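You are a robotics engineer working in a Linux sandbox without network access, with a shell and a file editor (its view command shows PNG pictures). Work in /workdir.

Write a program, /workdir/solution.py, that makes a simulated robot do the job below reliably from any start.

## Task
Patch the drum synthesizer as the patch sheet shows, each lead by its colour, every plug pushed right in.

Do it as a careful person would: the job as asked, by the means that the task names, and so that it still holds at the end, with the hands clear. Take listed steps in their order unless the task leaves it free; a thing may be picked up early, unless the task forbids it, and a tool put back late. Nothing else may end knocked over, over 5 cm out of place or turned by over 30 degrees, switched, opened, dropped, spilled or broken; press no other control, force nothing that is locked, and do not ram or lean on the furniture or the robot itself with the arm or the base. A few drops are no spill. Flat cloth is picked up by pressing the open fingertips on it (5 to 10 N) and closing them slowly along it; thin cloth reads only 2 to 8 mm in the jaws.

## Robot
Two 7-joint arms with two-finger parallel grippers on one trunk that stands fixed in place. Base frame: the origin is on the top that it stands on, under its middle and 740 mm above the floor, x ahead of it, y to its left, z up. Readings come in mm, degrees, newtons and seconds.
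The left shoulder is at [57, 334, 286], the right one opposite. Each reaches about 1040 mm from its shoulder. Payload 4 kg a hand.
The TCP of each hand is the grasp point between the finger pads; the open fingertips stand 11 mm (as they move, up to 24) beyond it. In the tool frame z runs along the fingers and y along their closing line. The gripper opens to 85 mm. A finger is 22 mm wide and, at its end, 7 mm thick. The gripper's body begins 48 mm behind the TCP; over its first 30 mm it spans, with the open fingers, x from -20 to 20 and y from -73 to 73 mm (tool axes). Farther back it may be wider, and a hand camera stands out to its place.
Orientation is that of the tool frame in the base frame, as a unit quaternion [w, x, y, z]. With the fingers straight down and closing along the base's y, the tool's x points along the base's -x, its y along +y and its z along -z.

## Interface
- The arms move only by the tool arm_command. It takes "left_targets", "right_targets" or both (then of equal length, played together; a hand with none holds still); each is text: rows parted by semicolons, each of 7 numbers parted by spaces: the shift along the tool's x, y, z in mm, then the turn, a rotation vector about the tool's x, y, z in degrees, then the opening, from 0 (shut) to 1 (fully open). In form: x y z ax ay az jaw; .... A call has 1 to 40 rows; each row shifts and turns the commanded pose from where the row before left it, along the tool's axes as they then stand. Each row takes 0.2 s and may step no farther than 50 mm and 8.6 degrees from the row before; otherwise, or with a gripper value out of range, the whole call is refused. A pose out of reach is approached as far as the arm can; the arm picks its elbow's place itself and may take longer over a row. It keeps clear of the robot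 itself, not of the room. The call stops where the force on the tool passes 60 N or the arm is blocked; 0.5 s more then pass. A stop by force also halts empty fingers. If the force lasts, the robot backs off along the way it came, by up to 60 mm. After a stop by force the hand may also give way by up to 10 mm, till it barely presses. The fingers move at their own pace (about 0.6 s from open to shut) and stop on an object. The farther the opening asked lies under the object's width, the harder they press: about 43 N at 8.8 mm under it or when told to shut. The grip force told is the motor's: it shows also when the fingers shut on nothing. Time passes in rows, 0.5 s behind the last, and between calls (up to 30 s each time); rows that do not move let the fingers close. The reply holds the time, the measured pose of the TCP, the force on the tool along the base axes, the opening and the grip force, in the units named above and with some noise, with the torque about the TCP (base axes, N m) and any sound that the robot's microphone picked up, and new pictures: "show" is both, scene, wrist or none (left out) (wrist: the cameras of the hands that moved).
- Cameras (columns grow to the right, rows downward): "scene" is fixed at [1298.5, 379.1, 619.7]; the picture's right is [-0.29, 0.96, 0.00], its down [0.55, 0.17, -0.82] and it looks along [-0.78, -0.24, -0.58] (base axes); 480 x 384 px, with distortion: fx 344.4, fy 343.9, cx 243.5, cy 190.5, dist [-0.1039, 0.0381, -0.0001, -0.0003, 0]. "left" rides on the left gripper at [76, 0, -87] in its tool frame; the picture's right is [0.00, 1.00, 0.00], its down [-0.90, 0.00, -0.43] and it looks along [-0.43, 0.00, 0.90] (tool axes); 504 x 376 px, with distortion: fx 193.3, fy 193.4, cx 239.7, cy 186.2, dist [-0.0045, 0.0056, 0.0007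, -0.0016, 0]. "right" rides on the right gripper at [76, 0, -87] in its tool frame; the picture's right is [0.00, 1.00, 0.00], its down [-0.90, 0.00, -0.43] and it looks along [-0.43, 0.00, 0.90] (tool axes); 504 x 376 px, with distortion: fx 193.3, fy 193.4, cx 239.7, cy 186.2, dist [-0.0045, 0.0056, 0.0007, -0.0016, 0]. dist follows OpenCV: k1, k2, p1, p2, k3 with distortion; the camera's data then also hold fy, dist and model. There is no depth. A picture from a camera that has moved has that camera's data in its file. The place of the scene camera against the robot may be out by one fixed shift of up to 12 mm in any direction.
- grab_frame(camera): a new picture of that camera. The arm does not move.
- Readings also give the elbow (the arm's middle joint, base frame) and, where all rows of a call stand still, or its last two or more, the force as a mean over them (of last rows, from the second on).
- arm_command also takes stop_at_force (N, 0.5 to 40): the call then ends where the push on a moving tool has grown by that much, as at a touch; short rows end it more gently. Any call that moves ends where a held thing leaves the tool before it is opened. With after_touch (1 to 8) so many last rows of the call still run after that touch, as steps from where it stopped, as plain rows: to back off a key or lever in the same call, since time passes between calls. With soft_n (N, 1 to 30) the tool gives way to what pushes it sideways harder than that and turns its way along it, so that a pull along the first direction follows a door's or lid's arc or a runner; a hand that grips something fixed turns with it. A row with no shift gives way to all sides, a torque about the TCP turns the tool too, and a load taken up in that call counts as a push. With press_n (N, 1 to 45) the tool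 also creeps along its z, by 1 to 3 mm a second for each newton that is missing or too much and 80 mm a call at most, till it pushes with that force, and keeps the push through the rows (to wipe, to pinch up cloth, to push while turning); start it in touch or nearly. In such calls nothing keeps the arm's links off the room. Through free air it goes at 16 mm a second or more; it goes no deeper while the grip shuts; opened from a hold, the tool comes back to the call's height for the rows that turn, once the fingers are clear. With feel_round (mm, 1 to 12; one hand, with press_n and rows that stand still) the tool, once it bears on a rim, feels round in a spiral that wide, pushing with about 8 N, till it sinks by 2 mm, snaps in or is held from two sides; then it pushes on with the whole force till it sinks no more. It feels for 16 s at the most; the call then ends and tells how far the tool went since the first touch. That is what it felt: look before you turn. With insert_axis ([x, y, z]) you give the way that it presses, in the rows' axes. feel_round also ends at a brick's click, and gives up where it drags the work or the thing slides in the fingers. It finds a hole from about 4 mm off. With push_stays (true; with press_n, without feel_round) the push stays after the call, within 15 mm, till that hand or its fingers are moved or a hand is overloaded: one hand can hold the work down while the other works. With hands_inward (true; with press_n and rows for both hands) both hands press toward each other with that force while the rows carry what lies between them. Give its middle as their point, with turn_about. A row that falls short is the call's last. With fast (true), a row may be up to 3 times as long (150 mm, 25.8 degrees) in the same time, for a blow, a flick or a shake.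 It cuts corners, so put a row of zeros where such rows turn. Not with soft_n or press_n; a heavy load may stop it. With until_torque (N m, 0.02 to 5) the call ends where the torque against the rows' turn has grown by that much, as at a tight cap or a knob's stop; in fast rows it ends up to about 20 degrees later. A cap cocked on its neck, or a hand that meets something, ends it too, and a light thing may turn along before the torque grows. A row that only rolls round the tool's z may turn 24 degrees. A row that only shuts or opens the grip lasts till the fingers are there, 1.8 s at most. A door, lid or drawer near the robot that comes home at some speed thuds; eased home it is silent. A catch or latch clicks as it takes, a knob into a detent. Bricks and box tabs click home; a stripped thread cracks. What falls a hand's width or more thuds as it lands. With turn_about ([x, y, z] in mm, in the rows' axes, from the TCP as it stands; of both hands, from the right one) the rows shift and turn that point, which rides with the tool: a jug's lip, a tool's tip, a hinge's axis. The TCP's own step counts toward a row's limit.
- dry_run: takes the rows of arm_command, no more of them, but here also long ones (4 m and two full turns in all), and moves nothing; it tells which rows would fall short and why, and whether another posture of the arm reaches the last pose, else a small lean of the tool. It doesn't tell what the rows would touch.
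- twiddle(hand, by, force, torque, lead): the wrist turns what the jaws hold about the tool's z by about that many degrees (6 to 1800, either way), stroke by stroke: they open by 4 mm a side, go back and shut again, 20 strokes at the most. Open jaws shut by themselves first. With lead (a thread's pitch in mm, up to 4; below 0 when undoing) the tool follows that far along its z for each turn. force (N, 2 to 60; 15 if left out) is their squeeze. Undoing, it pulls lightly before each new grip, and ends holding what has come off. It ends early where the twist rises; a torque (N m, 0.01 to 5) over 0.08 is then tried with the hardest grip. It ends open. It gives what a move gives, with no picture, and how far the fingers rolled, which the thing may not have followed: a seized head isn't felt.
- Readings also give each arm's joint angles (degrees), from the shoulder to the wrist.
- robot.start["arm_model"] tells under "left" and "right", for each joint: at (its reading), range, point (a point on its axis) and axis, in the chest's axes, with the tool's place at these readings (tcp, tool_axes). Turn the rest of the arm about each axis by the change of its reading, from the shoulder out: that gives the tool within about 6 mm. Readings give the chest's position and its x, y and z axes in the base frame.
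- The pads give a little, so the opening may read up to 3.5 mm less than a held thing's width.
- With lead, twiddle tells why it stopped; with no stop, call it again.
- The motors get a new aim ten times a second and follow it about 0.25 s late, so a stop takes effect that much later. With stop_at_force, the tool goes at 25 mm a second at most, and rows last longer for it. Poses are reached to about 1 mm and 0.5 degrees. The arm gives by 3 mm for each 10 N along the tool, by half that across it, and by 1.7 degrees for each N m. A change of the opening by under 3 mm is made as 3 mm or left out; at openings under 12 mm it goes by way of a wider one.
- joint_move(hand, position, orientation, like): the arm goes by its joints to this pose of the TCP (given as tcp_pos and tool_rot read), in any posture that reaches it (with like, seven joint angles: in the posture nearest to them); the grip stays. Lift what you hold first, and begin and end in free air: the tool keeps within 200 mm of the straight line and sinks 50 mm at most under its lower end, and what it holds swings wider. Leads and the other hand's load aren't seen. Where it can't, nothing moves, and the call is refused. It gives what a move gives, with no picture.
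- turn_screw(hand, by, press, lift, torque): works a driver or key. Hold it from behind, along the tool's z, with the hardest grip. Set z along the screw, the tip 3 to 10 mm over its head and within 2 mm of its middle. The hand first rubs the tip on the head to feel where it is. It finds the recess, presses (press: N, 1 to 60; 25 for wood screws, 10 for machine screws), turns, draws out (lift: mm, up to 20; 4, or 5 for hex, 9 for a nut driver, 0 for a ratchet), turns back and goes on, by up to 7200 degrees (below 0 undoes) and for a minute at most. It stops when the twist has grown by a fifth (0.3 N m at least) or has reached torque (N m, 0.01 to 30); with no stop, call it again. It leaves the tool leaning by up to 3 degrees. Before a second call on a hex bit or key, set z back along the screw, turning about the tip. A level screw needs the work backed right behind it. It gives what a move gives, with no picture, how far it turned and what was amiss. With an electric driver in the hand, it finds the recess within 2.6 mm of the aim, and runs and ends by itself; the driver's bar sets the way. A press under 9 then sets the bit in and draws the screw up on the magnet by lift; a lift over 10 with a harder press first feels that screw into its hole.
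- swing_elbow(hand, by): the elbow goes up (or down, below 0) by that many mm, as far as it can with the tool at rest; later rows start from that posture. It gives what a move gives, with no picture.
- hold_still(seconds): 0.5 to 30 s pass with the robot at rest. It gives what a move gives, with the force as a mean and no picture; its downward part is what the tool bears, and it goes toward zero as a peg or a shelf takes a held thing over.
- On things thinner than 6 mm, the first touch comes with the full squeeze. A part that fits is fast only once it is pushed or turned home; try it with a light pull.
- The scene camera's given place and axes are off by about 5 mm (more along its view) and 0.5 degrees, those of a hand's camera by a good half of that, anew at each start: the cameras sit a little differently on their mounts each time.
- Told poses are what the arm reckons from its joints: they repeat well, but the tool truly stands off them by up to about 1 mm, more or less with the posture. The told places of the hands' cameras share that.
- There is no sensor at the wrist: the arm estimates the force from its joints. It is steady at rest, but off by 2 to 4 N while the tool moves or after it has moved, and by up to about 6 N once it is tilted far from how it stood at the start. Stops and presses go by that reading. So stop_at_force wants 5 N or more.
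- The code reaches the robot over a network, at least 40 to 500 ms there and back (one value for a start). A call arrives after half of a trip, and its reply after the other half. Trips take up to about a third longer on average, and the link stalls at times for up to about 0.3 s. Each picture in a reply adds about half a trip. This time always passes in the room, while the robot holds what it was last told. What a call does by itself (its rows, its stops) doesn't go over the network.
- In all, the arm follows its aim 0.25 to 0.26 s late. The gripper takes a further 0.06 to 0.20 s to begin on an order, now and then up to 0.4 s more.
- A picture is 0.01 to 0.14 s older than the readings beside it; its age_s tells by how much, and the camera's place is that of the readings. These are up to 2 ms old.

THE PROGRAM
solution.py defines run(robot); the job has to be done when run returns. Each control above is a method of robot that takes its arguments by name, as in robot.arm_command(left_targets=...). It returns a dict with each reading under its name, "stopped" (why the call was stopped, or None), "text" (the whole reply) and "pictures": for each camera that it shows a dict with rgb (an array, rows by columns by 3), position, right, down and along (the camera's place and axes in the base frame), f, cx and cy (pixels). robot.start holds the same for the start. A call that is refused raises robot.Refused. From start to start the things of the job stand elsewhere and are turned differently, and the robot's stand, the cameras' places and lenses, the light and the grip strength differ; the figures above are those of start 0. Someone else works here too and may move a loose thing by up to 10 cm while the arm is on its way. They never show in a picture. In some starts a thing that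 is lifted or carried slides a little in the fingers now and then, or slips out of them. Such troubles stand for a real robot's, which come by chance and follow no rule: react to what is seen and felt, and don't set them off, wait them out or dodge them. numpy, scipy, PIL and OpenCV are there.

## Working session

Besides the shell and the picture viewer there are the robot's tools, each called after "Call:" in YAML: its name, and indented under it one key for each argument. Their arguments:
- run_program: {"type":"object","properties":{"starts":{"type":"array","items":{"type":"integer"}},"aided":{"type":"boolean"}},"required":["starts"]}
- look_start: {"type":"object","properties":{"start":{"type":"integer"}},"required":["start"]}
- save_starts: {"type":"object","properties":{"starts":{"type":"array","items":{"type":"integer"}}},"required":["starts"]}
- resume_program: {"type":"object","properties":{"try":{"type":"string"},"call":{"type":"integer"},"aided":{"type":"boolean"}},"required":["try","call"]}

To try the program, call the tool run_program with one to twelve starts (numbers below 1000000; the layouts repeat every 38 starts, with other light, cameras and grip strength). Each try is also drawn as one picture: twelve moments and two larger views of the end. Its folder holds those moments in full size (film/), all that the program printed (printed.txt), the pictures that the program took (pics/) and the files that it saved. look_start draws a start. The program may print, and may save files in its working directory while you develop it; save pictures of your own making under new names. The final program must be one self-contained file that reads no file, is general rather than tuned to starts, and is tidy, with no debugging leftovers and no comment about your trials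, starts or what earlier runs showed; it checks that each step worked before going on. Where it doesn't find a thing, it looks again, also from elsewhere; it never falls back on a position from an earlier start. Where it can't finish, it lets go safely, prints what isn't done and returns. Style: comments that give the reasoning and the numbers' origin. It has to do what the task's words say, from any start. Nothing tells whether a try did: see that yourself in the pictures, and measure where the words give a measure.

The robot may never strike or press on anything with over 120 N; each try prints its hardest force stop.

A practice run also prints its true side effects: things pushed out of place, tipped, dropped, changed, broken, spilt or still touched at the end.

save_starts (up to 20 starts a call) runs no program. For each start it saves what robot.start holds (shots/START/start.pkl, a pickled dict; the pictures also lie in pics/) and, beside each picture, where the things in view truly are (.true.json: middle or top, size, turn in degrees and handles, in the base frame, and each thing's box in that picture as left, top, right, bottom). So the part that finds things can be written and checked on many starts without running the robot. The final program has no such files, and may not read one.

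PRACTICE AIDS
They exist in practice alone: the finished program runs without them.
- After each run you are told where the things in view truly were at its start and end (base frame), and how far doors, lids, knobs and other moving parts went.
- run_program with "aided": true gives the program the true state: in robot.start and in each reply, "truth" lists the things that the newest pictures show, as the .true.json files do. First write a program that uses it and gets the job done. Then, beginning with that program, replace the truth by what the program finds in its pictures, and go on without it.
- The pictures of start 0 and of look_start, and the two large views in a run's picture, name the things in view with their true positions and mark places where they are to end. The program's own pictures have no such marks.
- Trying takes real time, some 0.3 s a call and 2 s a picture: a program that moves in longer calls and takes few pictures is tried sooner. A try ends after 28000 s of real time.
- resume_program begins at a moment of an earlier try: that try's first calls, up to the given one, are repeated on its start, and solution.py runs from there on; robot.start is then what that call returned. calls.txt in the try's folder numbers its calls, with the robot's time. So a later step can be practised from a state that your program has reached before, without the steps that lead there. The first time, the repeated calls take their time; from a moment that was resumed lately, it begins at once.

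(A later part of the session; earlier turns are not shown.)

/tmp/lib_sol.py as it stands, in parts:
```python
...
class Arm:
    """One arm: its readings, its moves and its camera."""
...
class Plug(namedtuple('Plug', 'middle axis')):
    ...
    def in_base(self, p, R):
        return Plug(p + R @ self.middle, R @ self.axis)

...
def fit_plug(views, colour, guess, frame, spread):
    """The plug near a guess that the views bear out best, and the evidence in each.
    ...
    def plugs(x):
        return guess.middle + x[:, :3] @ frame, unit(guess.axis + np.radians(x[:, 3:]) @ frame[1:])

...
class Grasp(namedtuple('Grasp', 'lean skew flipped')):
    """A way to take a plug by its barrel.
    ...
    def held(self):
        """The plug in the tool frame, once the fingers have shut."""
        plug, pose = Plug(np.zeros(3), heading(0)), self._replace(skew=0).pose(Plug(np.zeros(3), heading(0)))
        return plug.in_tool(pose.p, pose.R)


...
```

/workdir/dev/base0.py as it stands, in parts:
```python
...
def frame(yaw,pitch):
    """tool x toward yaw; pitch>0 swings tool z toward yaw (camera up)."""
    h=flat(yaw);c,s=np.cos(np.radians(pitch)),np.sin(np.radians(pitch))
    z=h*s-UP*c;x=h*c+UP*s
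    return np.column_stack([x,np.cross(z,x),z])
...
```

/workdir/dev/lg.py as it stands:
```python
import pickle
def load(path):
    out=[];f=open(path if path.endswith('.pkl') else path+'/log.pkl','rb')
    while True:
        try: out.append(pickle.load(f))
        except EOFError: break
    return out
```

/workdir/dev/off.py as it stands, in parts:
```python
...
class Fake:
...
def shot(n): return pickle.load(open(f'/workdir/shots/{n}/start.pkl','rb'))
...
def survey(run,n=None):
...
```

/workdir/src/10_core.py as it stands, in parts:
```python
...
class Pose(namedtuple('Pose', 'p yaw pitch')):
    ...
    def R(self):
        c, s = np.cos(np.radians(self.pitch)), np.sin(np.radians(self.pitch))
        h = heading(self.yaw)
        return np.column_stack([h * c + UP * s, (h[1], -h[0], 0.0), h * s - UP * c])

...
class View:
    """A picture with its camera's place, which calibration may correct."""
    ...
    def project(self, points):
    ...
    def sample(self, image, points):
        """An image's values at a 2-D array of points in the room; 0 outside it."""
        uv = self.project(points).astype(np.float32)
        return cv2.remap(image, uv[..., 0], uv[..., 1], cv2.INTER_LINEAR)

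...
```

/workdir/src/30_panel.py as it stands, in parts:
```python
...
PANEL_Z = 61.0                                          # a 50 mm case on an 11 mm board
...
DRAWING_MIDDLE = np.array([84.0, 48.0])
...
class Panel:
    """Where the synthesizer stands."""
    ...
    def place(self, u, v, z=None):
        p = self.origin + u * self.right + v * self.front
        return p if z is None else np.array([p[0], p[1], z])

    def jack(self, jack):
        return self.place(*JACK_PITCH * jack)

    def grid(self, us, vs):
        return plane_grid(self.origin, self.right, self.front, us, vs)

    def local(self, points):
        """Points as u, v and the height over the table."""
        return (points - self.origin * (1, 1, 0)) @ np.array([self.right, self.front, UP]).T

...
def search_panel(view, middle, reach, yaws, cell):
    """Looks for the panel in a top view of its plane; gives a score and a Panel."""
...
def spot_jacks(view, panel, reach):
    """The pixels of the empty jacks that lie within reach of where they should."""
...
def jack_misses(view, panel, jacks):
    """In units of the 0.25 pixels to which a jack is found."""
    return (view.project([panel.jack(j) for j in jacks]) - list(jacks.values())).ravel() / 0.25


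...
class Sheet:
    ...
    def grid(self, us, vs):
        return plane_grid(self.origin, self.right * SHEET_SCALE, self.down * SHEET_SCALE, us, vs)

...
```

View /workdir/v/a.png

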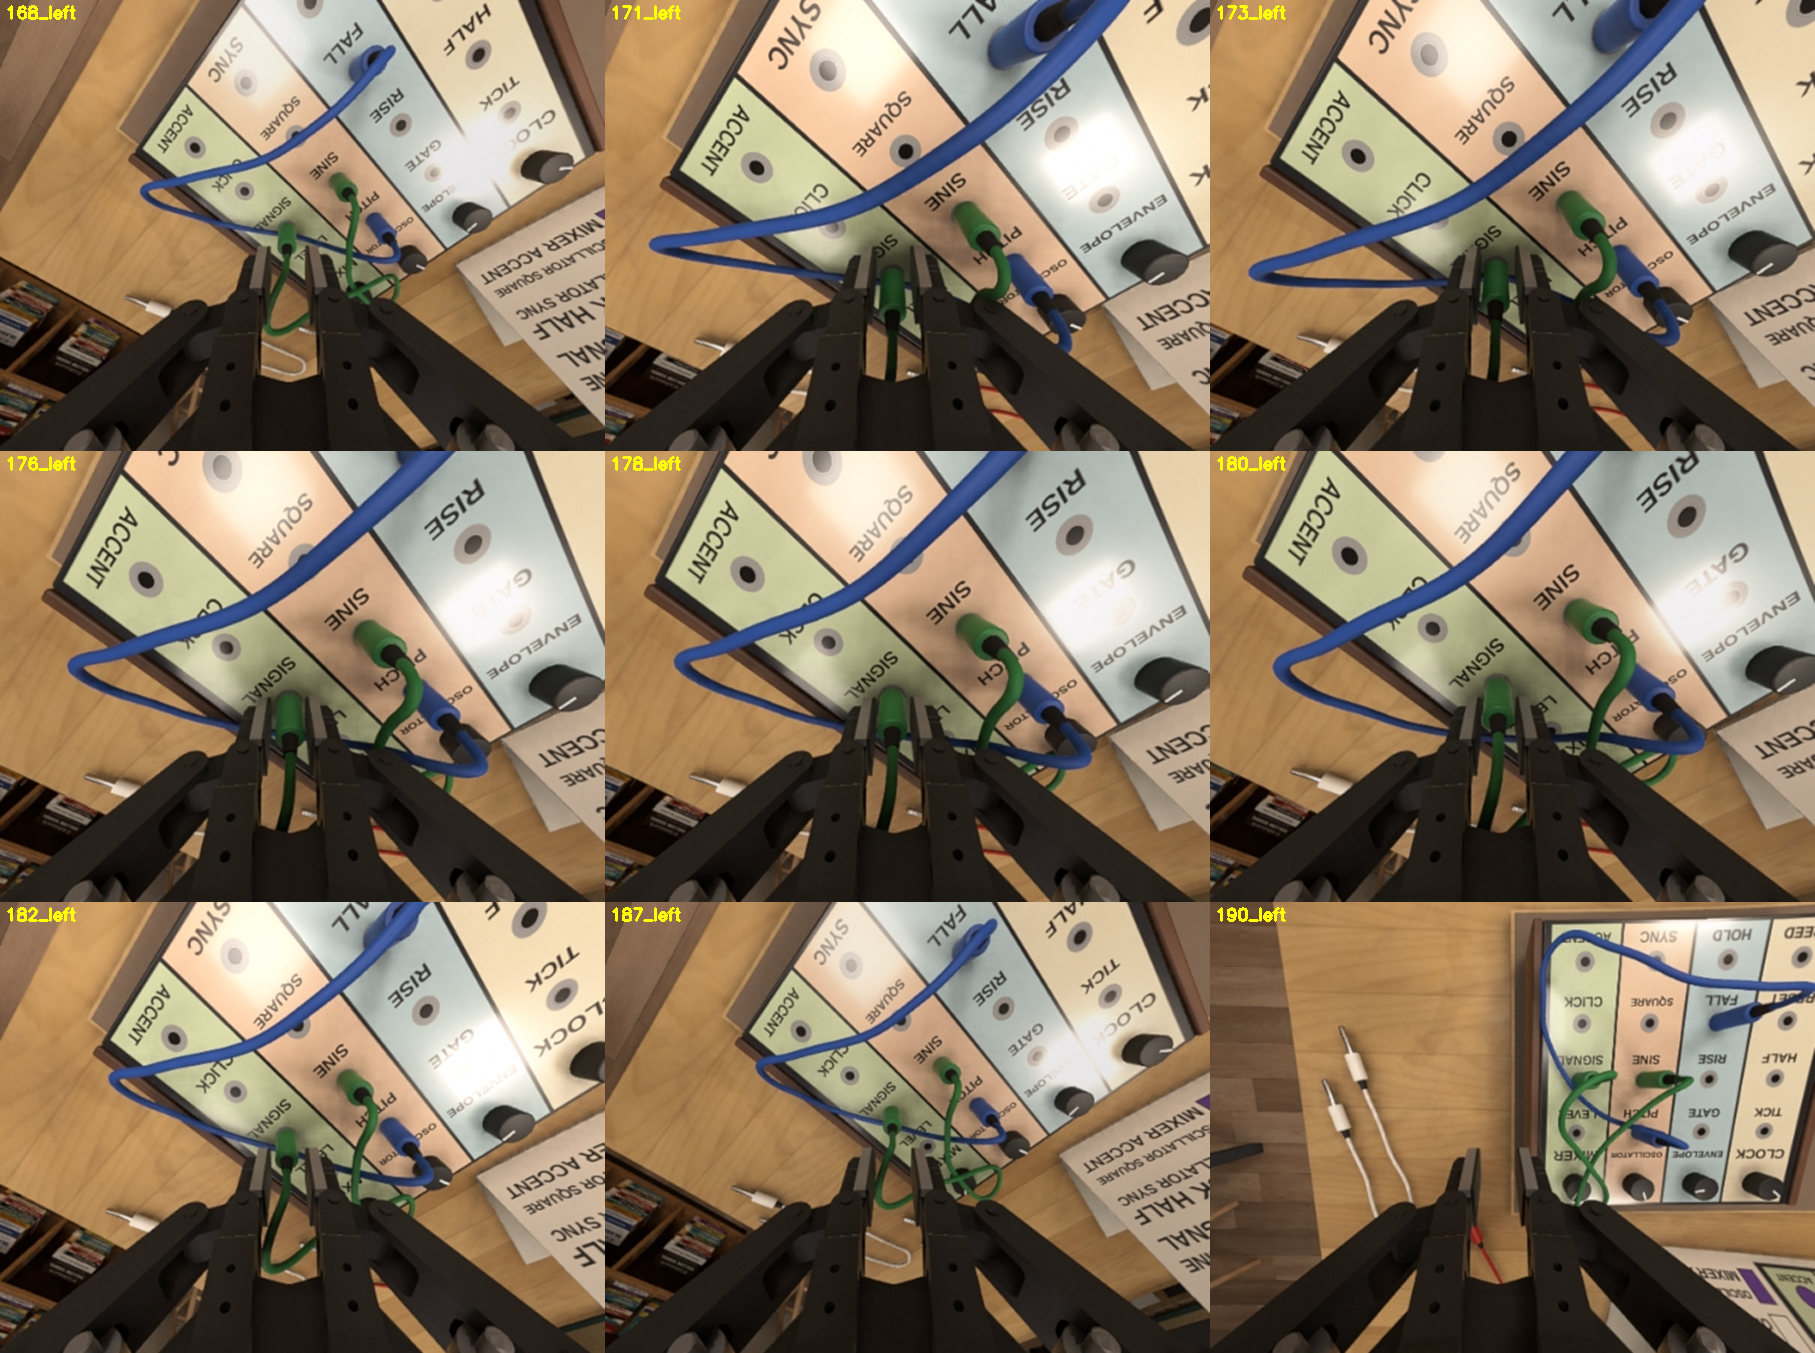

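```bash
cd /workdir && cat > dev/t_track.py <<'EOF'
exec(open('/workdir/dev/off.py').read())
import time
st,V,panel,m,rms=survey('/workdir/runs/009_start0',4)
print(panel.origin,panel.yaw,rms)
for v in V[4:]:
    if v.name=='scene': continue
    g=panel.grid(np.arange(-28,197,8.),np.arange(-60,160,8.));vis=v.sample(v.seen,g).mean()
    if vis<0.15: continue
    t=time.time()
    sc,p=search_panel(v,panel.middle,16,panel.yaw+np.arange(-3,3.1,1),2)
    print(v.call,v.name,'vis %.2f sc %.2f'%(vis,sc),panel.local(p.middle)[:2]-DRAWING_MIDDLE,round(p.yaw-panel.yaw),'jacks',len(spot_jacks(v,panel,3.5)),len(spot_jacks(v,panel,8)),'%.2f'%(time.time()-t))
EOF
python dev/t_track.py
```

```text
[496.4 123.6  61. ] 46.960124365139535 0.12025667262182783
26 left vis 0.42 sc 0.38 [-0.3 -0.3] 0 jacks 6 6 0.08
29 left vis 0.57 sc 0.35 [ 0.1 -0.1] 0 jacks 7 7 0.08
32 left vis 0.72 sc 0.53 [0.3 1.4] -1 jacks 11 11 0.09
36 left vis 0.48 sc 0.37 [-1.2 -9.4] 0 jacks 8 8 0.08
45 left vis 0.95 sc 0.35 [0.4 1.6] -1 jacks 11 11 0.09
46 right vis 1.00 sc 0.55 [-0.3  2.6] 0 jacks 15 15 0.09
53 left vis 0.91 sc 0.31 [ 1.8 -4.9] 0 jacks 9 9 0.09
56 left vis 0.61 sc 0.27 [-0.3 -0.5] -1 jacks 6 6 0.08
69 left vis 0.76 sc 0.55 [0.3 0.2] 0 jacks 10 10 0.08
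70 right vis 1.00 sc 0.56 [0.7 5.4] -1 jacks 14 14 0.09
77 left vis 0.74 sc 0.38 [1.6 6.7] 1 jacks 7 7 0.09
80 left vis 0.49 sc 0.45 [ 0.9 -0.2] 0 jacks 7 7 0.08
93 left vis 0.80 sc 0.34 [0.2 2.7] 0 jacks 7 7 0.09
94 right vis 1.00 sc 0.45 [0.1 4.2] -1 jacks 13 13 0.09
101 left vis 0.79 sc 0.33 [0.7 1.8] 0 jacks 6 6 0.09
104 left vis 0.39 sc 0.36 [-0.8  0. ] -1 jacks 5 5 0.08
120 left vis 0.71 sc 0.34 [-0.5 -1.4] 0 jacks 8 8 0.08
133 left vis 0.52 sc 0.21 [0.6 3.1] 1 jacks 4 4 0.08
134 right vis 1.00 sc 0.41 [ 0.5 21.5] -2 jacks 12 12 0.09
141 left vis 0.53 sc 0.17 [ 0.1 21.8] 2 jacks 3 3 0.08
145 left vis 0.30 sc 0.18 [-22.6  -0.8] 2 jacks 4 4 0.08
158 left vis 0.98 sc 0.25 [ 1.9 20.2] 0 jacks 11 11 0.09
159 right vis 1.00 sc 0.32 [-0.8 22.6] -2 jacks 10 10 0.09
166 left vis 0.96 sc 0.22 [2.5 8.3] -1 jacks 8 8 0.08
169 left vis 0.30 sc 0.17 [-22.6  -0.8] -2 jacks 4 4 0.08
185 left vis 0.71 sc 0.30 [-0.6 -1.8] 0 jacks 8 8 0.08
189 left vis 0.18 sc 0.23 [-3. -9.] 1 jacks 3 3 0.07
198 left vis 0.58 sc 0.13 [ 1.8 -3.9] -1 jacks 3 3 0.08
199 right vis 1.00 sc 0.26 [ 0.2 21.7] -2 jacks 9 9 0.09
206 left vis 0.58 sc 0.14 [ 2.4 -5.2] 0 jacks 2 2 0.08
209 left vis 0.30 sc 0.18 [-22.6  -0.8] 2 jacks 4 4 0.07
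222 left vis 0.78 sc 0.21 [-0.8 22.6] 1 jacks 5 5 0.09
223 right vis 1.00 sc 0.26 [-0.5  3.1] 0 jacks 9 9 0.09
230 left vis 0.77 sc 0.21 [ 0.6 21.3] 0 jacks 2 2 0.08
233 left vis 0.30 sc 0.20 [-1.7 -1.3] 0 jacks 4 4 0.08
249 left vis 0.72 sc 0.27 [-0.2 -0.1] -1 jacks 6 6 0.09
265 left vis 0.70 sc 0.26 [-0.6 -0.4] -1 jacks 6 6 0.08
281 left vis 0.71 sc 0.27 [-0.7 -0. ] -1 jacks 6 6 0.09
297 left vis 0.71 sc 0.27 [-0.6 -0.3] -1 jacks 6 6 0.08
313 left vis 0.70 sc 0.27 [-0.6 -1. ] 0 jacks 6 6 0.08
326 left vis 0.32 sc 0.11 [ 2.7 19.4] -3 jacks 2 2 0.08
327 right vis 1.00 sc 0.24 [0.8 2.7] 0 jacks 8 8 0.09
334 left vis 0.34 sc 0.10 [ -0.7 -21.3] 2 jacks 2 2 0.08
338 left vis 0.24 sc 0.22 [-3.7 -1.1] -2 jacks 0 0 0.07
342 left vis 0.65 sc 0.20 [-2.4 -1.3] -1 jacks 0 0 0.08
351 left vis 0.94 sc 0.21 [0.9 1.8] -1 jacks 6 6 0.09
352 right vis 1.00 sc 0.20 [0.8 0.5] 0 jacks 7 7 0.09
359 left vis 0.88 sc 0.17 [1.9 1.4] 0 jacks 4 4 0.08
362 left vis 0.22 sc 0.20 [-4.8 -2.1] -2 jacks 0 0 0.07
375 left vis 0.91 sc 0.18 [-0.8 22.6] -2 jacks 6 6 0.09
376 right vis 1.00 sc 0.14 [0.6 1.5] -1 jacks 7 7 0.09
383 left vis 0.89 sc 0.13 [2.7 8.4] -1 jacks 4 4 0.08
386 left vis 0.64 sc 0.01 [22.6  0.8] -2 jacks 0 0 0.08Traceback (most recent call last):
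  File "/workdir/dev/t_track.py", line 11, in <module>
    print(v.call,v.name,'vis %.2f sc %.2f'%(vis,sc),panel.local(p.middle)[:2]-DRAWING_MIDDLE,round(p.yaw-panel.yaw),'jacks',len(spot_jacks(v,panel,3.5)),len(spot_jacks(v,panel,8)),'%.2f'%(time.time()-t))
                                                                ^^^^^^^^
AttributeError: 'NoneType' object has no attribute 'middle'
```

```bash
cd /workdir && cat > dev/t_held.py <<'EOF'
exec(open('/workdir/dev/off.py').read())
import re
st,V,panel,m,rms=survey('/workdir/runs/009_start0',4)
B={v.call:v for v in V}
N=open('/workdir/runs/009_start0/notes.txt').read().splitlines()
for l in N:
    if ' take ' in l: colour=l.split()[2];lean=int(re.search(r'lean=(\d+)',l)[1])
    if ' held ' in l:
        c=int(l.split()[0][1:]);views=[B[c-1],B[c]]
        jacks=spot_jacks(views[1],panel,6)
        if len(jacks)>3:
            f=least_squares(lambda x:jack_misses(views[1],Panel((x[0],x[1],PANEL_Z),x[2]),jacks),np.r_[panel.origin[:2],panel.yaw],loss='soft_l1')
            p=Panel((*f.x[:2],PANEL_Z),f.x[2]);tr=(panel.local(p.middle)[:2]-DRAWING_MIDDLE,round(p.yaw-panel.yaw,2),len(jacks),np.abs(f.fun).max().round(1))
        else: tr=None
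        hand=Arm(Fake(st),'left',views[0].rd)
        guess=Grasp(lean,0,False).held().in_base(hand.p,hand.R)
        closing=hand.R[:,1];frame=np.array([guess.axis,closing,np.cross(guess.axis,closing)])
        plug,ev=fit_plug(views,colour,guess,frame,(3,0.7,2,0.7,4))
        T=[t for t in views[1].truth if 'plug' in t['name'] and t['centre'][2]>100][0]
        print(c,colour,'err',frame@(plug.middle+plug.axis*10-T['centre']),'guess err',frame@(guess.middle+guess.axis*10-T['centre']),'tilt %.1f'%np.degrees(np.arccos(-plug.axis[2])),T['tilt'],ev.sum(1),'track',tr)
EOF
python dev/t_held.py; python - <<'EOF'
exec(open('/workdir/dev/off.py').read())
out=[]
for n in range(38):
    try: st=shot(n)
    except Exception as e: continue
    sc,panel=search_panel(View('scene',st['pictures']['scene']),(500,0),600,range(0,360,5),4)
    rd=dict(st);a=Arm(Fake(st),'left',rd);b=Arm(Fake(st),'right',rd)
    d=lambda arm,p:np.linalg.norm((arm.shoulder-p)[:2]).round()
    print(n,'%.2f'%sc,panel.origin[:2].round(),panel.yaw,d(a,panel.jack((3,3))),d(a,panel.place(-351,145)),d(a,panel.place(-350,0)),d(b,panel.middle),end=' | ' if n%2==0 else '\n')
EOF
```

```text
46 blue err [-1.   0.3  0.5] guess err [-1.5  0.1  0.4] tilt 1.2 1 [0.9 0. ] track (array([0. , 0.3]), np.float64(-0.0), 15, np.float64(0.7))
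0 0.57 [490. 115.] 45 679.0 638.0 502.0 699.0 | 1 0.73 [507. 144.] 45 684.0 619.0 481.0 738.0
2 0.74 [493. 110.] 50 676.0 669.0 535.0 707.0 | 3 0.64 [495. 113.] 45 684.0 642.0 506.0 706.0
4 0.58 [494. 111.] 45 684.0 643.0 507.0 705.0 | 5 0.71 [510. 103.] 45 703.0 659.0 521.0 711.0
6 0.75 [515. 131.] 45 700.0 636.0 497.0 738.0 | 7 0.77 [483.  95.] 45 679.0 653.0 518.0 691.0
8 0.79 [494. 115.] 45 683.0 641.0 504.0 707.0 | 9 0.76 [547. 129.] 45 723.0 651.0 511.0 755.0
10 0.81 [497. 149.] 45 668.0 601.0 464.0 736.0 | 11 0.80 [485. 118.] 45 674.0 633.0 498.0 703.0
12 0.66 [520. 148.] 45 690.0 615.0 475.0 751.0 | 13 0.81 [511. 116.] 45 699.0 647.0 510.0 721.0
14 0.67 [523. 129.] 45 703.0 641.0 502.0 732.0 | 15 0.77 [478. 107.] 45 665.0 639.0 504.0 689.0
16 0.78 [503. 139.] 45 681.0 622.0 485.0 730.0 | 17 0.71 [521. 125.] 45 703.0 644.0 505.0 739.0
18 0.77 [529. 142.] 45 706.0 633.0 493.0 751.0 | 19 0.79 [443. 236.] 90 523.0 691.0 588.0 785.0
20 0.76 [501.  98.] 45 694.0 658.0 522.0 701.0 | 21 0.77 [495. 124.] 45 675.0 630.0 494.0 715.0
22 0.80 [495. 119.] 45 683.0 637.0 500.0 715.0 | 23 0.68 [506. 137.] 45 684.0 625.0 488.0 736.0
24 0.78 [518. 123.] 45 700.0 643.0 505.0 732.0 | 25 0.77 [518. 136.] 45 696.0 631.0 493.0 742.0
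26 0.78 [514. 130.] 45 699.0 636.0 497.0 734.0 | 27 0.80 [503.  83.] 45 701.0 672.0 536.0 694.0
28 0.79 [528. 135.] 45 701.0 630.0 490.0 747.0 | 29 0.77 [516. 150.] 45 691.0 618.0 479.0 747.0
30 0.77 [482.  97.] 45 677.0 651.0 516.0 688.0 | 31 0.58 [522. 133.] 45 705.0 638.0 499.0 739.0
32 0.78 [494. 133.] 45 673.0 623.0 486.0 720.0 | 33 0.77 [513. 138.] 45 693.0 629.0 490.0 739.0
34 0.72 [505. 137.] 40 689.0 598.0 458.0 726.0 | 35 0.62 [496. 127.] 45 673.0 625.0 489.0 719.0
36 0.78 [485. 153.] 45 662.0 603.0 466.0 732.0 | 37 0.78 [463. 116.] 45 651.0 626.0 492.0 690.0Traceback (most recent call last):
  File "/workdir/dev/t_held.py", line 9, in <module>
    c=int(l.split()[0][1:]);views=[B[c-1],B[c]]
                                   ~^^^^^
KeyError: 49
```

```bash
cd /workdir && sed -i "s/if ' held ' in l:/if l.split()[1]=='held':/" dev/t_held.py && grep -n "held" runs/009_start0/notes.txt | head -3 | cut -c1-50; python dev/t_held.py
```

```text
8:#46   held [ 0.5  0.1 -0.4] [-0.4  1.4] [[  0.  
10:#50   push [  5.8   5.6 -33.7] [-0.3 -9.8 -0.9]
14:#70   held [ 0.2  0.2 -0.1] [-0.3  4.6] [[  0. 
46 blue err [-1.   0.3  0.5] guess err [-1.5  0.1  0.4] tilt 1.2 1 [0.9 0. ] track (array([0. , 0.3]), np.float64(-0.0), 15, np.float64(0.7))
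70 blue err [-0.4  0.1  2.1] guess err [-0.2 -0.   1.1] tilt 4.8 9 [ 1.1 -0.1] track (array([0. , 0.8]), np.float64(0.01), 14, np.float64(0.9))
94 green err [-1.2  0.4  0.6] guess err [-0.8 -0.7  0.3] tilt 0.8 1 [1.6 0.4] track (array([0.1, 0.9]), np.float64(0.01), 13, np.float64(3.5))
134 green err [1.3 0.5 5.3] guess err [3.  0.4 5.1] tilt 4.0 15 [ 1.2 -0.5] track (array([0.2, 0.4]), np.float64(0.0), 12, np.float64(0.7))
159 yellow err [-0.   0.6  1.1] guess err [0.4 0.  0.5] tilt 1.2 0 [2.3 0.6] track (array([0. , 0.8]), np.float64(0.01), 10, np.float64(0.5))
199 yellow err [-0.2  0.6 -0.1] guess err [0.5 0.1 0.2] tilt 9.1 8 [2.2 0.7] track (array([0.4, 0.2]), np.float64(-0.05), 9, np.float64(0.4))Traceback (most recent call last):
  File "/workdir/dev/t_held.py", line 19, in <module>
    T=[t for t in views[1].truth if 'plug' in t['name'] and t['centre'][2]>100][0]
      ~~~~~~~~~~~~~~~~~~~~~~~~~~~~~~~~~~~~~~~~~~~~~~~~~~~~~~~~~~~~~~~~~~~~~~~~~^^^
IndexError: list index out of range
```

```bash
cd /workdir && cat > dev/t_held.py <<'EOF'
exec(open('/workdir/dev/off.py').read())
import re
st,V,panel,m,rms=survey('/workdir/runs/009_start0',4)
B={v.call:v for v in V}
N=open('/workdir/runs/009_start0/notes.txt').read().splitlines()
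ims=[]
def crop(v,plugs,half,k):
    c=v.project(plugs[0].middle+plugs[0].axis*12).round().astype(int);x0,y0=c-half
    im=cv2.getRectSubPix(np.clip(v.rgb,0,255).astype(np.uint8),(2*half+1,2*half+1),tuple(map(float,c)))[:,:,::-1]
    im=cv2.resize(im,(300,300),interpolation=cv2.INTER_CUBIC);s=300/(2*half+1)
    for p,col in zip(plugs,((0,255,255),(255,0,255))):
        for q in (p.tip,p.middle+p.axis*14,p.middle-p.axis*14,p.tail):
            cv2.circle(im,tuple(((v.project(q)-(x0,y0)+0.5)*s).round().astype(int)),2,col,-1)
    return im
for l in N:
    if l.split()[1]=='take':
        colour=l.split()[2];lean=int(re.search(r'lean=(\d+)',l)[1]);c=int(l.split()[0][1:])
        a=re.findall(r'\[([^\]]*)\]',l);mid=np.array(a[0].split(),float);ax=np.array(a[1].split(),float)/100
        cen=panel.place(*mid)+ax*10
        T=min([t for t in B[c].truth if 'plug' in t['name']],key=lambda t:np.linalg.norm(cen-t['centre']))
        print(c,colour,'take err',cen-T['centre'],'z',T['centre'][2],'dip %.0f'%np.degrees(np.arcsin(-ax[2])),90-T['tilt'])
    if l.split()[1]=='held':
        c=int(l.split()[0][1:]);views=[B[c-1],B[c]]
        hand=Arm(Fake(st),'left',views[0].rd)
        guess=Grasp(lean,0,False).held().in_base(hand.p,hand.R)
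        closing=hand.R[:,1];frame=np.array([guess.axis,closing,np.cross(guess.axis,closing)])
        plug,ev=fit_plug(views,colour,guess,frame,(3,0.7,3,0.7,8))
        T=[t for t in views[1].truth+views[0].truth if 'plug' in t['name'] and t['centre'][2]>100]
        if T: print('    ',c,colour,'err',frame@(plug.middle+plug.axis*10-T[0]['centre']),'guess err',frame@(guess.middle+guess.axis*10-T[0]['centre']),'tilt %.1f'%np.degrees(np.arccos(-plug.axis[2])),T[0]['tilt'],ev.sum(1))
        ims.append(np.vstack([crop(views[0],[plug,guess],60,0),crop(views[1],[plug,guess],28,0)]))
while len(ims)%6: ims.append(ims[0]*0)
cv2.imwrite('v/a.png',np.vstack([np.hstack(ims[i:i+6]) for i in range(0,len(ims),6)]))
EOF
python dev/t_held.py
```

```text
36 blue take err [ 0.1  0.4 -2.2] z 18.0 dip 6 0
     46 blue err [-1.1  0.3  0.5] guess err [-1.5  0.1  0.4] tilt 1.4 1 [0.9 0. ]
60 blue take err [ 2.1 -1.3 -9.2] z 22.0 dip 14 15
     70 blue err [-1.7  0.1  0.3] guess err [-0.2 -0.   1.1] tilt 10.0 9 [ 1.1 -0. ]
84 green take err [ 0.2  0.4 -2.1] z 18.0 dip 6 0
     94 green err [-1.2  0.4  0.5] guess err [-0.8 -0.7  0.3] tilt 0.9 1 [1.6 0.4]
108 green take err [-0.8  1.1 -6.5] z 26.0 dip 11 23
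124 green take err [  0.7  -2.  -10.8] z 23.0 dip 14 17
     134 green err [1.3 0.5 5.2] guess err [3.  0.4 5.1] tilt 4.4 15 [ 1.2 -0.5]
149 yellow take err [ 0.3 -0.1 -1.9] z 18.0 dip -4 0
     159 yellow err [-0.   0.6  1.1] guess err [0.4 0.  0.5] tilt 1.2 0 [2.3 0.6]
173 yellow take err [ 0.2  1.6 -3.1] z 24.0 dip 9 18
189 yellow take err [ 1.5  0.9 -3.1] z 18.0 dip 11 8
     199 yellow err [-0.4  0.6 -0.3] guess err [0.5 0.1 0.2] tilt 9.5 8 [2.2 0.7]
213 purple take err [-239.5 -280.6  -48.4] z 65.0 dip 3 90
237 purple take err [-111.8 -136.5  -40.6] z 65.0 dip 13 89
253 purple take err [-133.7 -119.1  -44.2] z 65.0 dip 9 90
269 purple take err [-135.4 -115.4  -45. ] z 65.0 dip 8 90
285 purple take err [-133.8 -117.3  -45.1] z 65.0 dip 17 90
301 purple take err [-133.  -119.2  -42.4] z 65.0 dip 4 90
317 purple take err [-127.5 -138.3  -52.1] z 65.0 dip 13 90
342 red take err [ 0.6  0.1 -4.2] z 7.0 dip 4 0
     352 red err [-1.  -0.1  0.7] guess err [ 0.6 -0.6  0.2] tilt 0.5 1 [1.8 1. ]
366 red take err [ 0.4  1.5 -2.8] z 7.0 dip -0 0
     376 red err [ 2.8  0.1 -1. ] guess err [ 0.1  0.1 -1.9] tilt 6.6 1 [1.6 0.8]
390 white take err [-18.4  -8.7  -1.9] z 10.0 dip 6 -6
437 purple take err [ -1.7  54.4 -56.5] z 62.0 dip -5 89
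445 white take err [-0.4  0.   2.7] z 7.0 dip 2 0
     455 white err [ 0.  -0.2  0.4] guess err [-1.3 -0.5 -2.8] tilt 4.2 3 [0.7 0.3]
```

View /workdir/v/a.png

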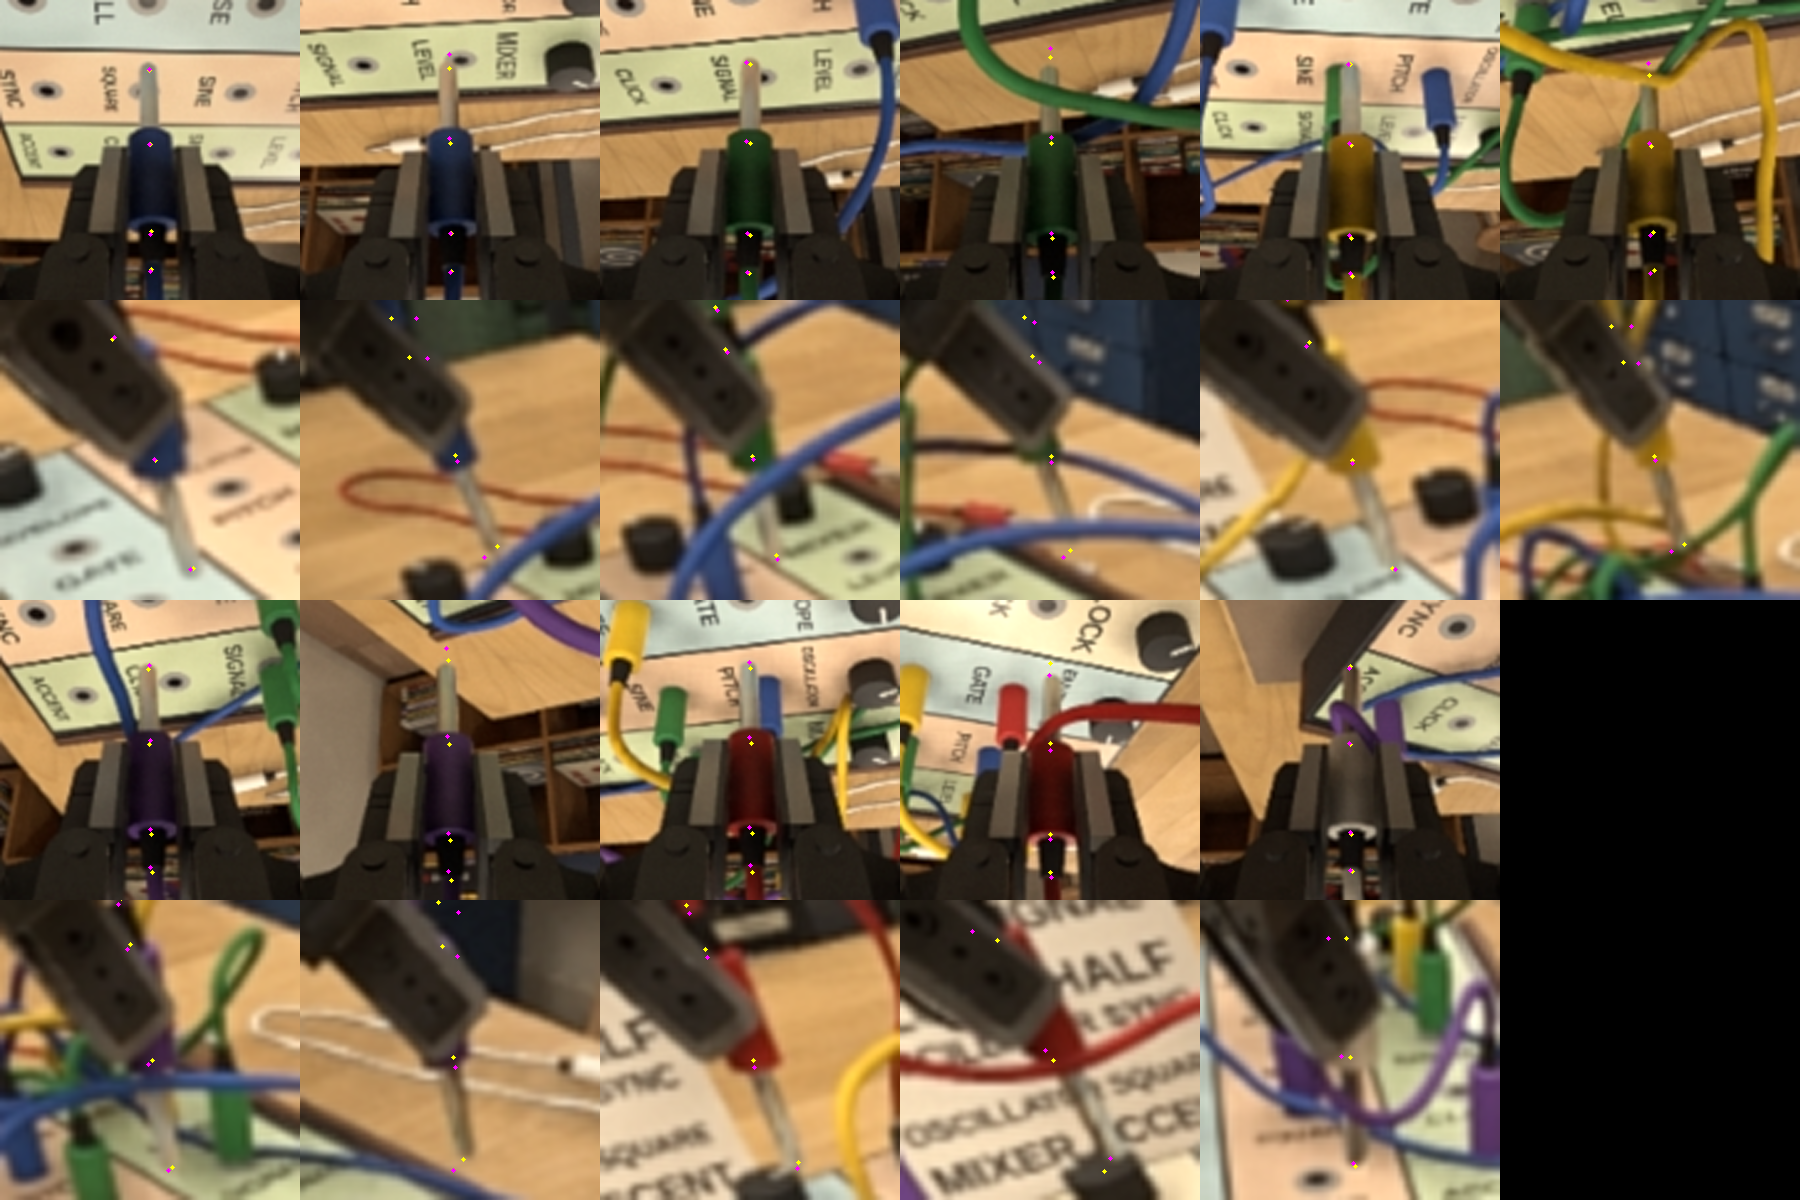

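```bash
cd /workdir && wc -l src/*.py && cat src/10_core.py src/20_arm.py
```

```text
  200 src/10_core.py
  119 src/20_arm.py
  246 src/30_panel.py
  207 src/40_leads.py
   84 src/50_room.py
  411 src/60_job.py
 1267 total
import copy
import functools
import itertools
from collections import namedtuple

import cv2
import numpy as np
from scipy.optimize import least_squares, minimize
from scipy.spatial.transform import Rotation

UP = np.array([0.0, 0.0, 1.0])


class Trouble(Exception):
    """A step did not work; the caller may look again and retry."""


# ---------------------------------------------------------------------------
# Geometry. Lengths are in mm and angles in degrees, in the base frame.
# ---------------------------------------------------------------------------

def unit(v):
    return v / np.linalg.norm(v, axis=-1, keepdims=True)


def heading(yaw):
    return np.array([np.cos(np.radians(yaw)), np.sin(np.radians(yaw)), 0.0])


def yaw_of(v):
    return np.degrees(np.arctan2(v[1], v[0]))


def wrap(angle):
    return (angle + 180.0) % 360.0 - 180.0


def turn(rotvec):
    return cv2.Rodrigues(np.radians(np.asarray(rotvec, float)))[0]


def turn_between(first, second):
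    """Rotation vector from one attitude to another, in the axes of the first."""
    return np.degrees(Rotation.from_matrix(first.T @ second).as_rotvec())


def box_distance(points, low, high):
    """Signed distance from a box whose edges run along the points' axes."""
    d = np.maximum(np.subtract(low, points), np.subtract(points, high))
    return np.linalg.norm(np.maximum(d, 0), axis=-1) + np.minimum(d.max(-1), 0)


def segment_distance(points, a, b):
    t = np.clip((points - a) @ (b - a) / ((b - a) @ (b - a)), 0, 1)
    return np.linalg.norm(points - a - t[..., None] * (b - a), axis=-1)


class Pose(namedtuple('Pose', 'p yaw pitch')):
    """A tool pose with a level closing line, which is all that this job needs.

    The hand's camera is on the side that yaw points to. At pitch 0 the fingers
    point down; a positive pitch swings them toward yaw, so the camera is on top.
    """

    @property
    def R(self):
        c, s = np.cos(np.radians(self.pitch)), np.sin(np.radians(self.pitch))
        h = heading(self.yaw)
        return np.column_stack([h * c + UP * s, (h[1], -h[0], 0.0), h * s - UP * c])

    def moved(self, by):
        return self._replace(p=self.p + by)

    def at_height(self, z):
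        return self.moved(UP * (z - self.p[2]))

    def to_base(self, points):
        return self.p + np.asarray(points, float) @ self.R.T

    @staticmethod
    def placing(tool_point, place, yaw, pitch):
        """The pose that brings a point of the tool to a place."""
        return Pose(place - Pose(np.zeros(3), yaw, pitch).to_base(tool_point), yaw, pitch)


def trace(poses, step=40.0, swing=8.0):
    """Poses along straight legs, without the first, no more than a step apart."""
    out = []
    for a, b in zip(poses, poses[1:]):
        angle = np.hypot(b.yaw - a.yaw, b.pitch - a.pitch)
        n = int(np.ceil(max(np.linalg.norm(b.p - a.p) / step, angle / swing, 1)))
        out += [Pose(*(x + (y - x) * k / n for x, y in zip(a, b))) for k in range(1, n + 1)]
    return out


# ---------------------------------------------------------------------------
# The hand's shape, in the tool frame, for clearances and for what it hides.
# ---------------------------------------------------------------------------

CAMERA = np.array([76.0, 0.0, -87.0])
HALF_FINGER = 11.0


def fingertip(opening):
    """How far the tips stand beyond the TCP: each swings on a link of 57.5 mm."""
    return np.sqrt(57.5 ** 2 - (opening / 2 - 5.5) ** 2) - 33.0


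def hand_parts(opening):
    """The corners of convex parts, measured in pictures of one hand by the other."""
    y, z = opening / 2, fingertip(opening)
    knuckle = np.array([62.0, -87.0]) + np.array([-5.0, 21.0]) * (85 - opening) / 71
    finger = [
        (11, [(y, z), (y + 7, z), (y + 13, z - 9), (y, z - 38), (y + 13, z - 34)]),
        (13, [(y, z - 38), (y + 11, z - 28), (y + 31, z - 47), (y + 2, z - 51)]),
        (11, [(y + 20, z - 52), (y + 31, z - 47), knuckle + (7, 0), knuckle - (10, 10)]),
        (19, [(y + 1, z - 42), (y + 13, z - 42), (21, -80), (6, -80)])]
    parts = [np.array([(sx * half, sy * a, b) for sx in (-1, 1) for a, b in outline])
             for half, outline in finger for sy in (-1, 1)]
    ring = np.array([heading(a) for a in range(0, 360, 45)])
    parts.append(np.array([(sx * a, sy * b, c) for sx in (-1, 1) for sy in (-1, 1)
                           for a, b, c in ((18, 20, -48), (20, 43, -78), (34, 32, -105))]))
    parts.append(np.vstack([ring * 40 + UP * -105, ring * 45 + UP * -200]))
    parts.append(np.vstack([ring * 45 + UP * -200, ring * 48 + UP * -340]))
    parts.append(np.array(list(itertools.product((35, 77), (-47, 47), (-166, -141)))))
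    parts.append(np.array([(a, sy * 15, b) for sy in (-1, 1)
                           for a, b in ((88, -80), (62, -92), (74, -118), (100, -106))]))
    return parts


@functools.lru_cache(None)
def hand_points(opening):
    """Points on the parts' edges and diagonals, closer together than a plug is wide."""
    out = []
    for part in hand_parts(opening):
        for a, b in itertools.combinations(part, 2):
            out.append(np.linspace(a, b, int(np.linalg.norm(b - a) / (6 if a[2] > -150 else 30)) + 2))
    points = np.vstack(out)
    cells = np.round(points / np.clip(np.round(-points[:, 2:] / 12), 2, 14)).astype(int)
    return np.vstack([points[np.unique(cells, axis=0, return_index=True)[1]], *hand_parts(opening)])


# ---------------------------------------------------------------------------
# Pictures
# ---------------------------------------------------------------------------

class View:
    """A picture with its camera's place, which calibration may correct."""

    def __init__(self, name, picture, gains=1):
        self.name, self.lens = name, picture
        self.rgb = np.asarray(picture['rgb'], np.float32) * gains
        self.told = (np.array(picture['position'], float),
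                     np.array([picture[k] for k in ('right', 'down', 'along')], float))
        self.position, self.axes = self.told
        self.seen = np.ones(self.rgb.shape[:2], np.float32)

    def correct(self, mount):
        """Applies a shift and a turn, both given in the camera's own axes."""
        position, axes = self.told
        self.position, self.axes = position + mount[:3] @ axes, turn(mount[3:]).T @ axes

    def project(self, points):
        c = (np.asarray(points) - self.position) @ self.axes.T
        depth = np.maximum(c[..., 2], 1e-3)
        # Far outside the picture the lens polynomial would fold back into it.
        x, y = np.clip(c[..., 0] / depth, -2, 2), np.clip(c[..., 1] / depth, -2, 2)
        k1, k2, p1, p2, k3 = self.lens['dist']
        r = x * x + y * y
        gain = 1 + r * (k1 + r * (k2 + r * k3))
        return np.stack([
            self.lens['cx'] + self.lens['f'] * (x * gain + 2 * p1 * x * y + p2 * (r + 2 * x * x)),
            self.lens['cy'] + self.lens['fy'] * (y * gain + 2 * p2 * x * y + p1 * (r + 2 * y * y))], -1)

    def rays(self, pixels):
        lens = self.lens
        matrix = np.array([[lens['f'], 0, lens['cx']], [0, lens['fy'], lens['cy']], [0, 0, 1]])
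        xy = cv2.undistortPoints(np.asarray(pixels, float).reshape(-1, 1, 2), matrix,
                                 np.asarray(lens['dist'], float))[:, 0]
        return unit(np.column_stack([xy, np.ones(len(xy))]) @ self.axes)

    def sample(self, image, points):
        """An image's values at a 2-D array of points in the room; 0 outside it."""
        uv = self.project(points).astype(np.float32)
        return cv2.remap(image, uv[..., 0], uv[..., 1], cv2.INTER_LINEAR)

    def hide(self, parts):
        """Marks the pixels behind convex parts as telling nothing."""
        for part in parts:
            a, b = np.triu_indices(len(part), 1)
            points = np.vstack([part[a] + (part[b] - part[a]) * t for t in np.linspace(0, 1, 6)])
            c = (points - self.position) @ self.axes.T
            points = points[(c[:, 2] > 8) & (np.abs(c[:, :2]).max(1) < 2 * c[:, 2])]
            if len(points) > 2:
                hull = cv2.convexHull(np.round(self.project(points) * 8).astype(np.int32))
                cv2.fillConvexPoly(self.seen, hull, 0.0, shift=3)


def plane_grid(origin, across, down, us, vs):
    return origin + np.asarray(us)[None, :, None] * across + np.asarray(vs)[:, None, None] * down


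# ---------------------------------------------------------------------------
# The arms
# ---------------------------------------------------------------------------

FULL_OPENING = 85.0
STILL = np.zeros(6)


class Arm:
    """One arm: its readings, its moves and its camera."""

    def __init__(self, robot, name, readings):
        self.robot, self.name, self.readings = robot, name, readings
        second_joint = robot.start['arm_model'][name]['point'][1]
        self.shoulder = readings['chest position'] + second_joint @ np.array(readings['chest axes'])
        self.opening = min(self.width, FULL_OPENING)
        self.mount = np.zeros(6)
        self.gains = np.ones(3, np.float32)
        self.heard = ''

    def reading(self, what):
        return np.array(self.readings[f'{self.name}_{what}'], float)

    @property
    def p(self):
        return self.reading('tcp_pos')

    @property
    def R(self):
        return Rotation.from_quat(self.reading('tool_rot'), scalar_first=True).as_matrix()

    @property
    def width(self):
        return float(self.reading('gripper_width'))

    @property
    def force(self):
        return self.reading('force')

    def outward(self, place):
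        return yaw_of(place - self.shoulder)

    def unwound(self, pose):
        """The pose with its yaw counted within the last joint's range, whose
        middle lies where the camera is on the side away from the shoulder."""
        outward = self.outward(pose.p)
        return pose._replace(yaw=outward + wrap(pose.yaw - outward))

    @property
    def pose(self):
        R = self.R
        return self.unwound(Pose(self.p, yaw_of(R[:, 1]) + 90, np.degrees(np.arctan2(R[2, 0], -R[2, 2]))))

    def parts(self):
        return [self.p + part @ self.R.T for part in hand_parts(min(self.width, FULL_OPENING))]

    def targets(self, rows):
        jaw = self.opening / FULL_OPENING
        return {f'{self.name}_targets': ';'.join(' '.join(f'{v:.3f}' for v in (*row, jaw)) for row in rows)}

    def rows_along(self, poses, step=48.0, swing=8.4):
        """Rows from here through the poses, a little under the interface's limits."""
        p, R, rows = self.p, self.R, []
        for pose in trace([self.pose, *map(self.unwound, poses)], step, swing):
            shift, rotation = pose.p - p, turn_between(R, pose.R)
            n = int(np.linalg.norm(rotation) / (swing + 0.1)) + 1
            for _ in range(n):
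                rows.append(np.r_[shift @ R, rotation] / n)
                R = R @ turn(rotation / n)
            p = pose.p
        return rows

    def reaches(self, *poses):
        """Whether the arm could follow this path from where it is."""
        rows = self.rows_along(poses, step=250.0, swing=25.0)
        return 'fall short' not in self.robot.dry_run(**self.targets(rows[:40]))['text']

    def call(self, rows, **options):
        """Sends rows; tells why the call stopped, if it did."""
        self.heard = ''
        for first in range(0, len(rows), 40):
            self.readings.update(self.robot.arm_command(**self.targets(rows[first:first + 40]), **options))
            lines = self.readings['text'].splitlines()
            self.heard += ' '.join(line for line in lines if line.startswith('heard'))
            why = self.readings['stopped'] or next((line for line in lines if 'out of reach' in line), None)
            if why:
                return why
        return None

    def go(self, *poses, step=48.0, **options):
        """Moves through poses and comes to rest, or raises why it didn't."""
        why = self.call(self.rows_along(poses, step) + [STILL], **options)
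        if why:
            raise Trouble(why)

    def set_fingers(self, opening):
        self.opening = opening
        self.call([STILL])

    def unfold(self, pose):
        """Goes by the joints to a pose, with the elbow up and no joint near its end."""
        outward = self.outward(pose.p)
        like = [-outward, 35, 0, 75, 0, 60, wrap(outward - pose.yaw)]
        try:
            self.readings.update(self.robot.joint_move(
                hand=self.name, position=pose.p.tolist(), like=[float(angle) for angle in like],
                orientation=Rotation.from_matrix(pose.R).as_quat(scalar_first=True).tolist()))
        except self.robot.Refused:
            return False
        return np.linalg.norm(self.p - pose.p) < 10

    def picture(self):
        reply = self.robot.grab_frame(camera=self.name)
        view = View(self.name, reply['pictures'][self.name], self.gains)
        view.correct(self.mount)
        view.hide(self.parts())
        return view
```

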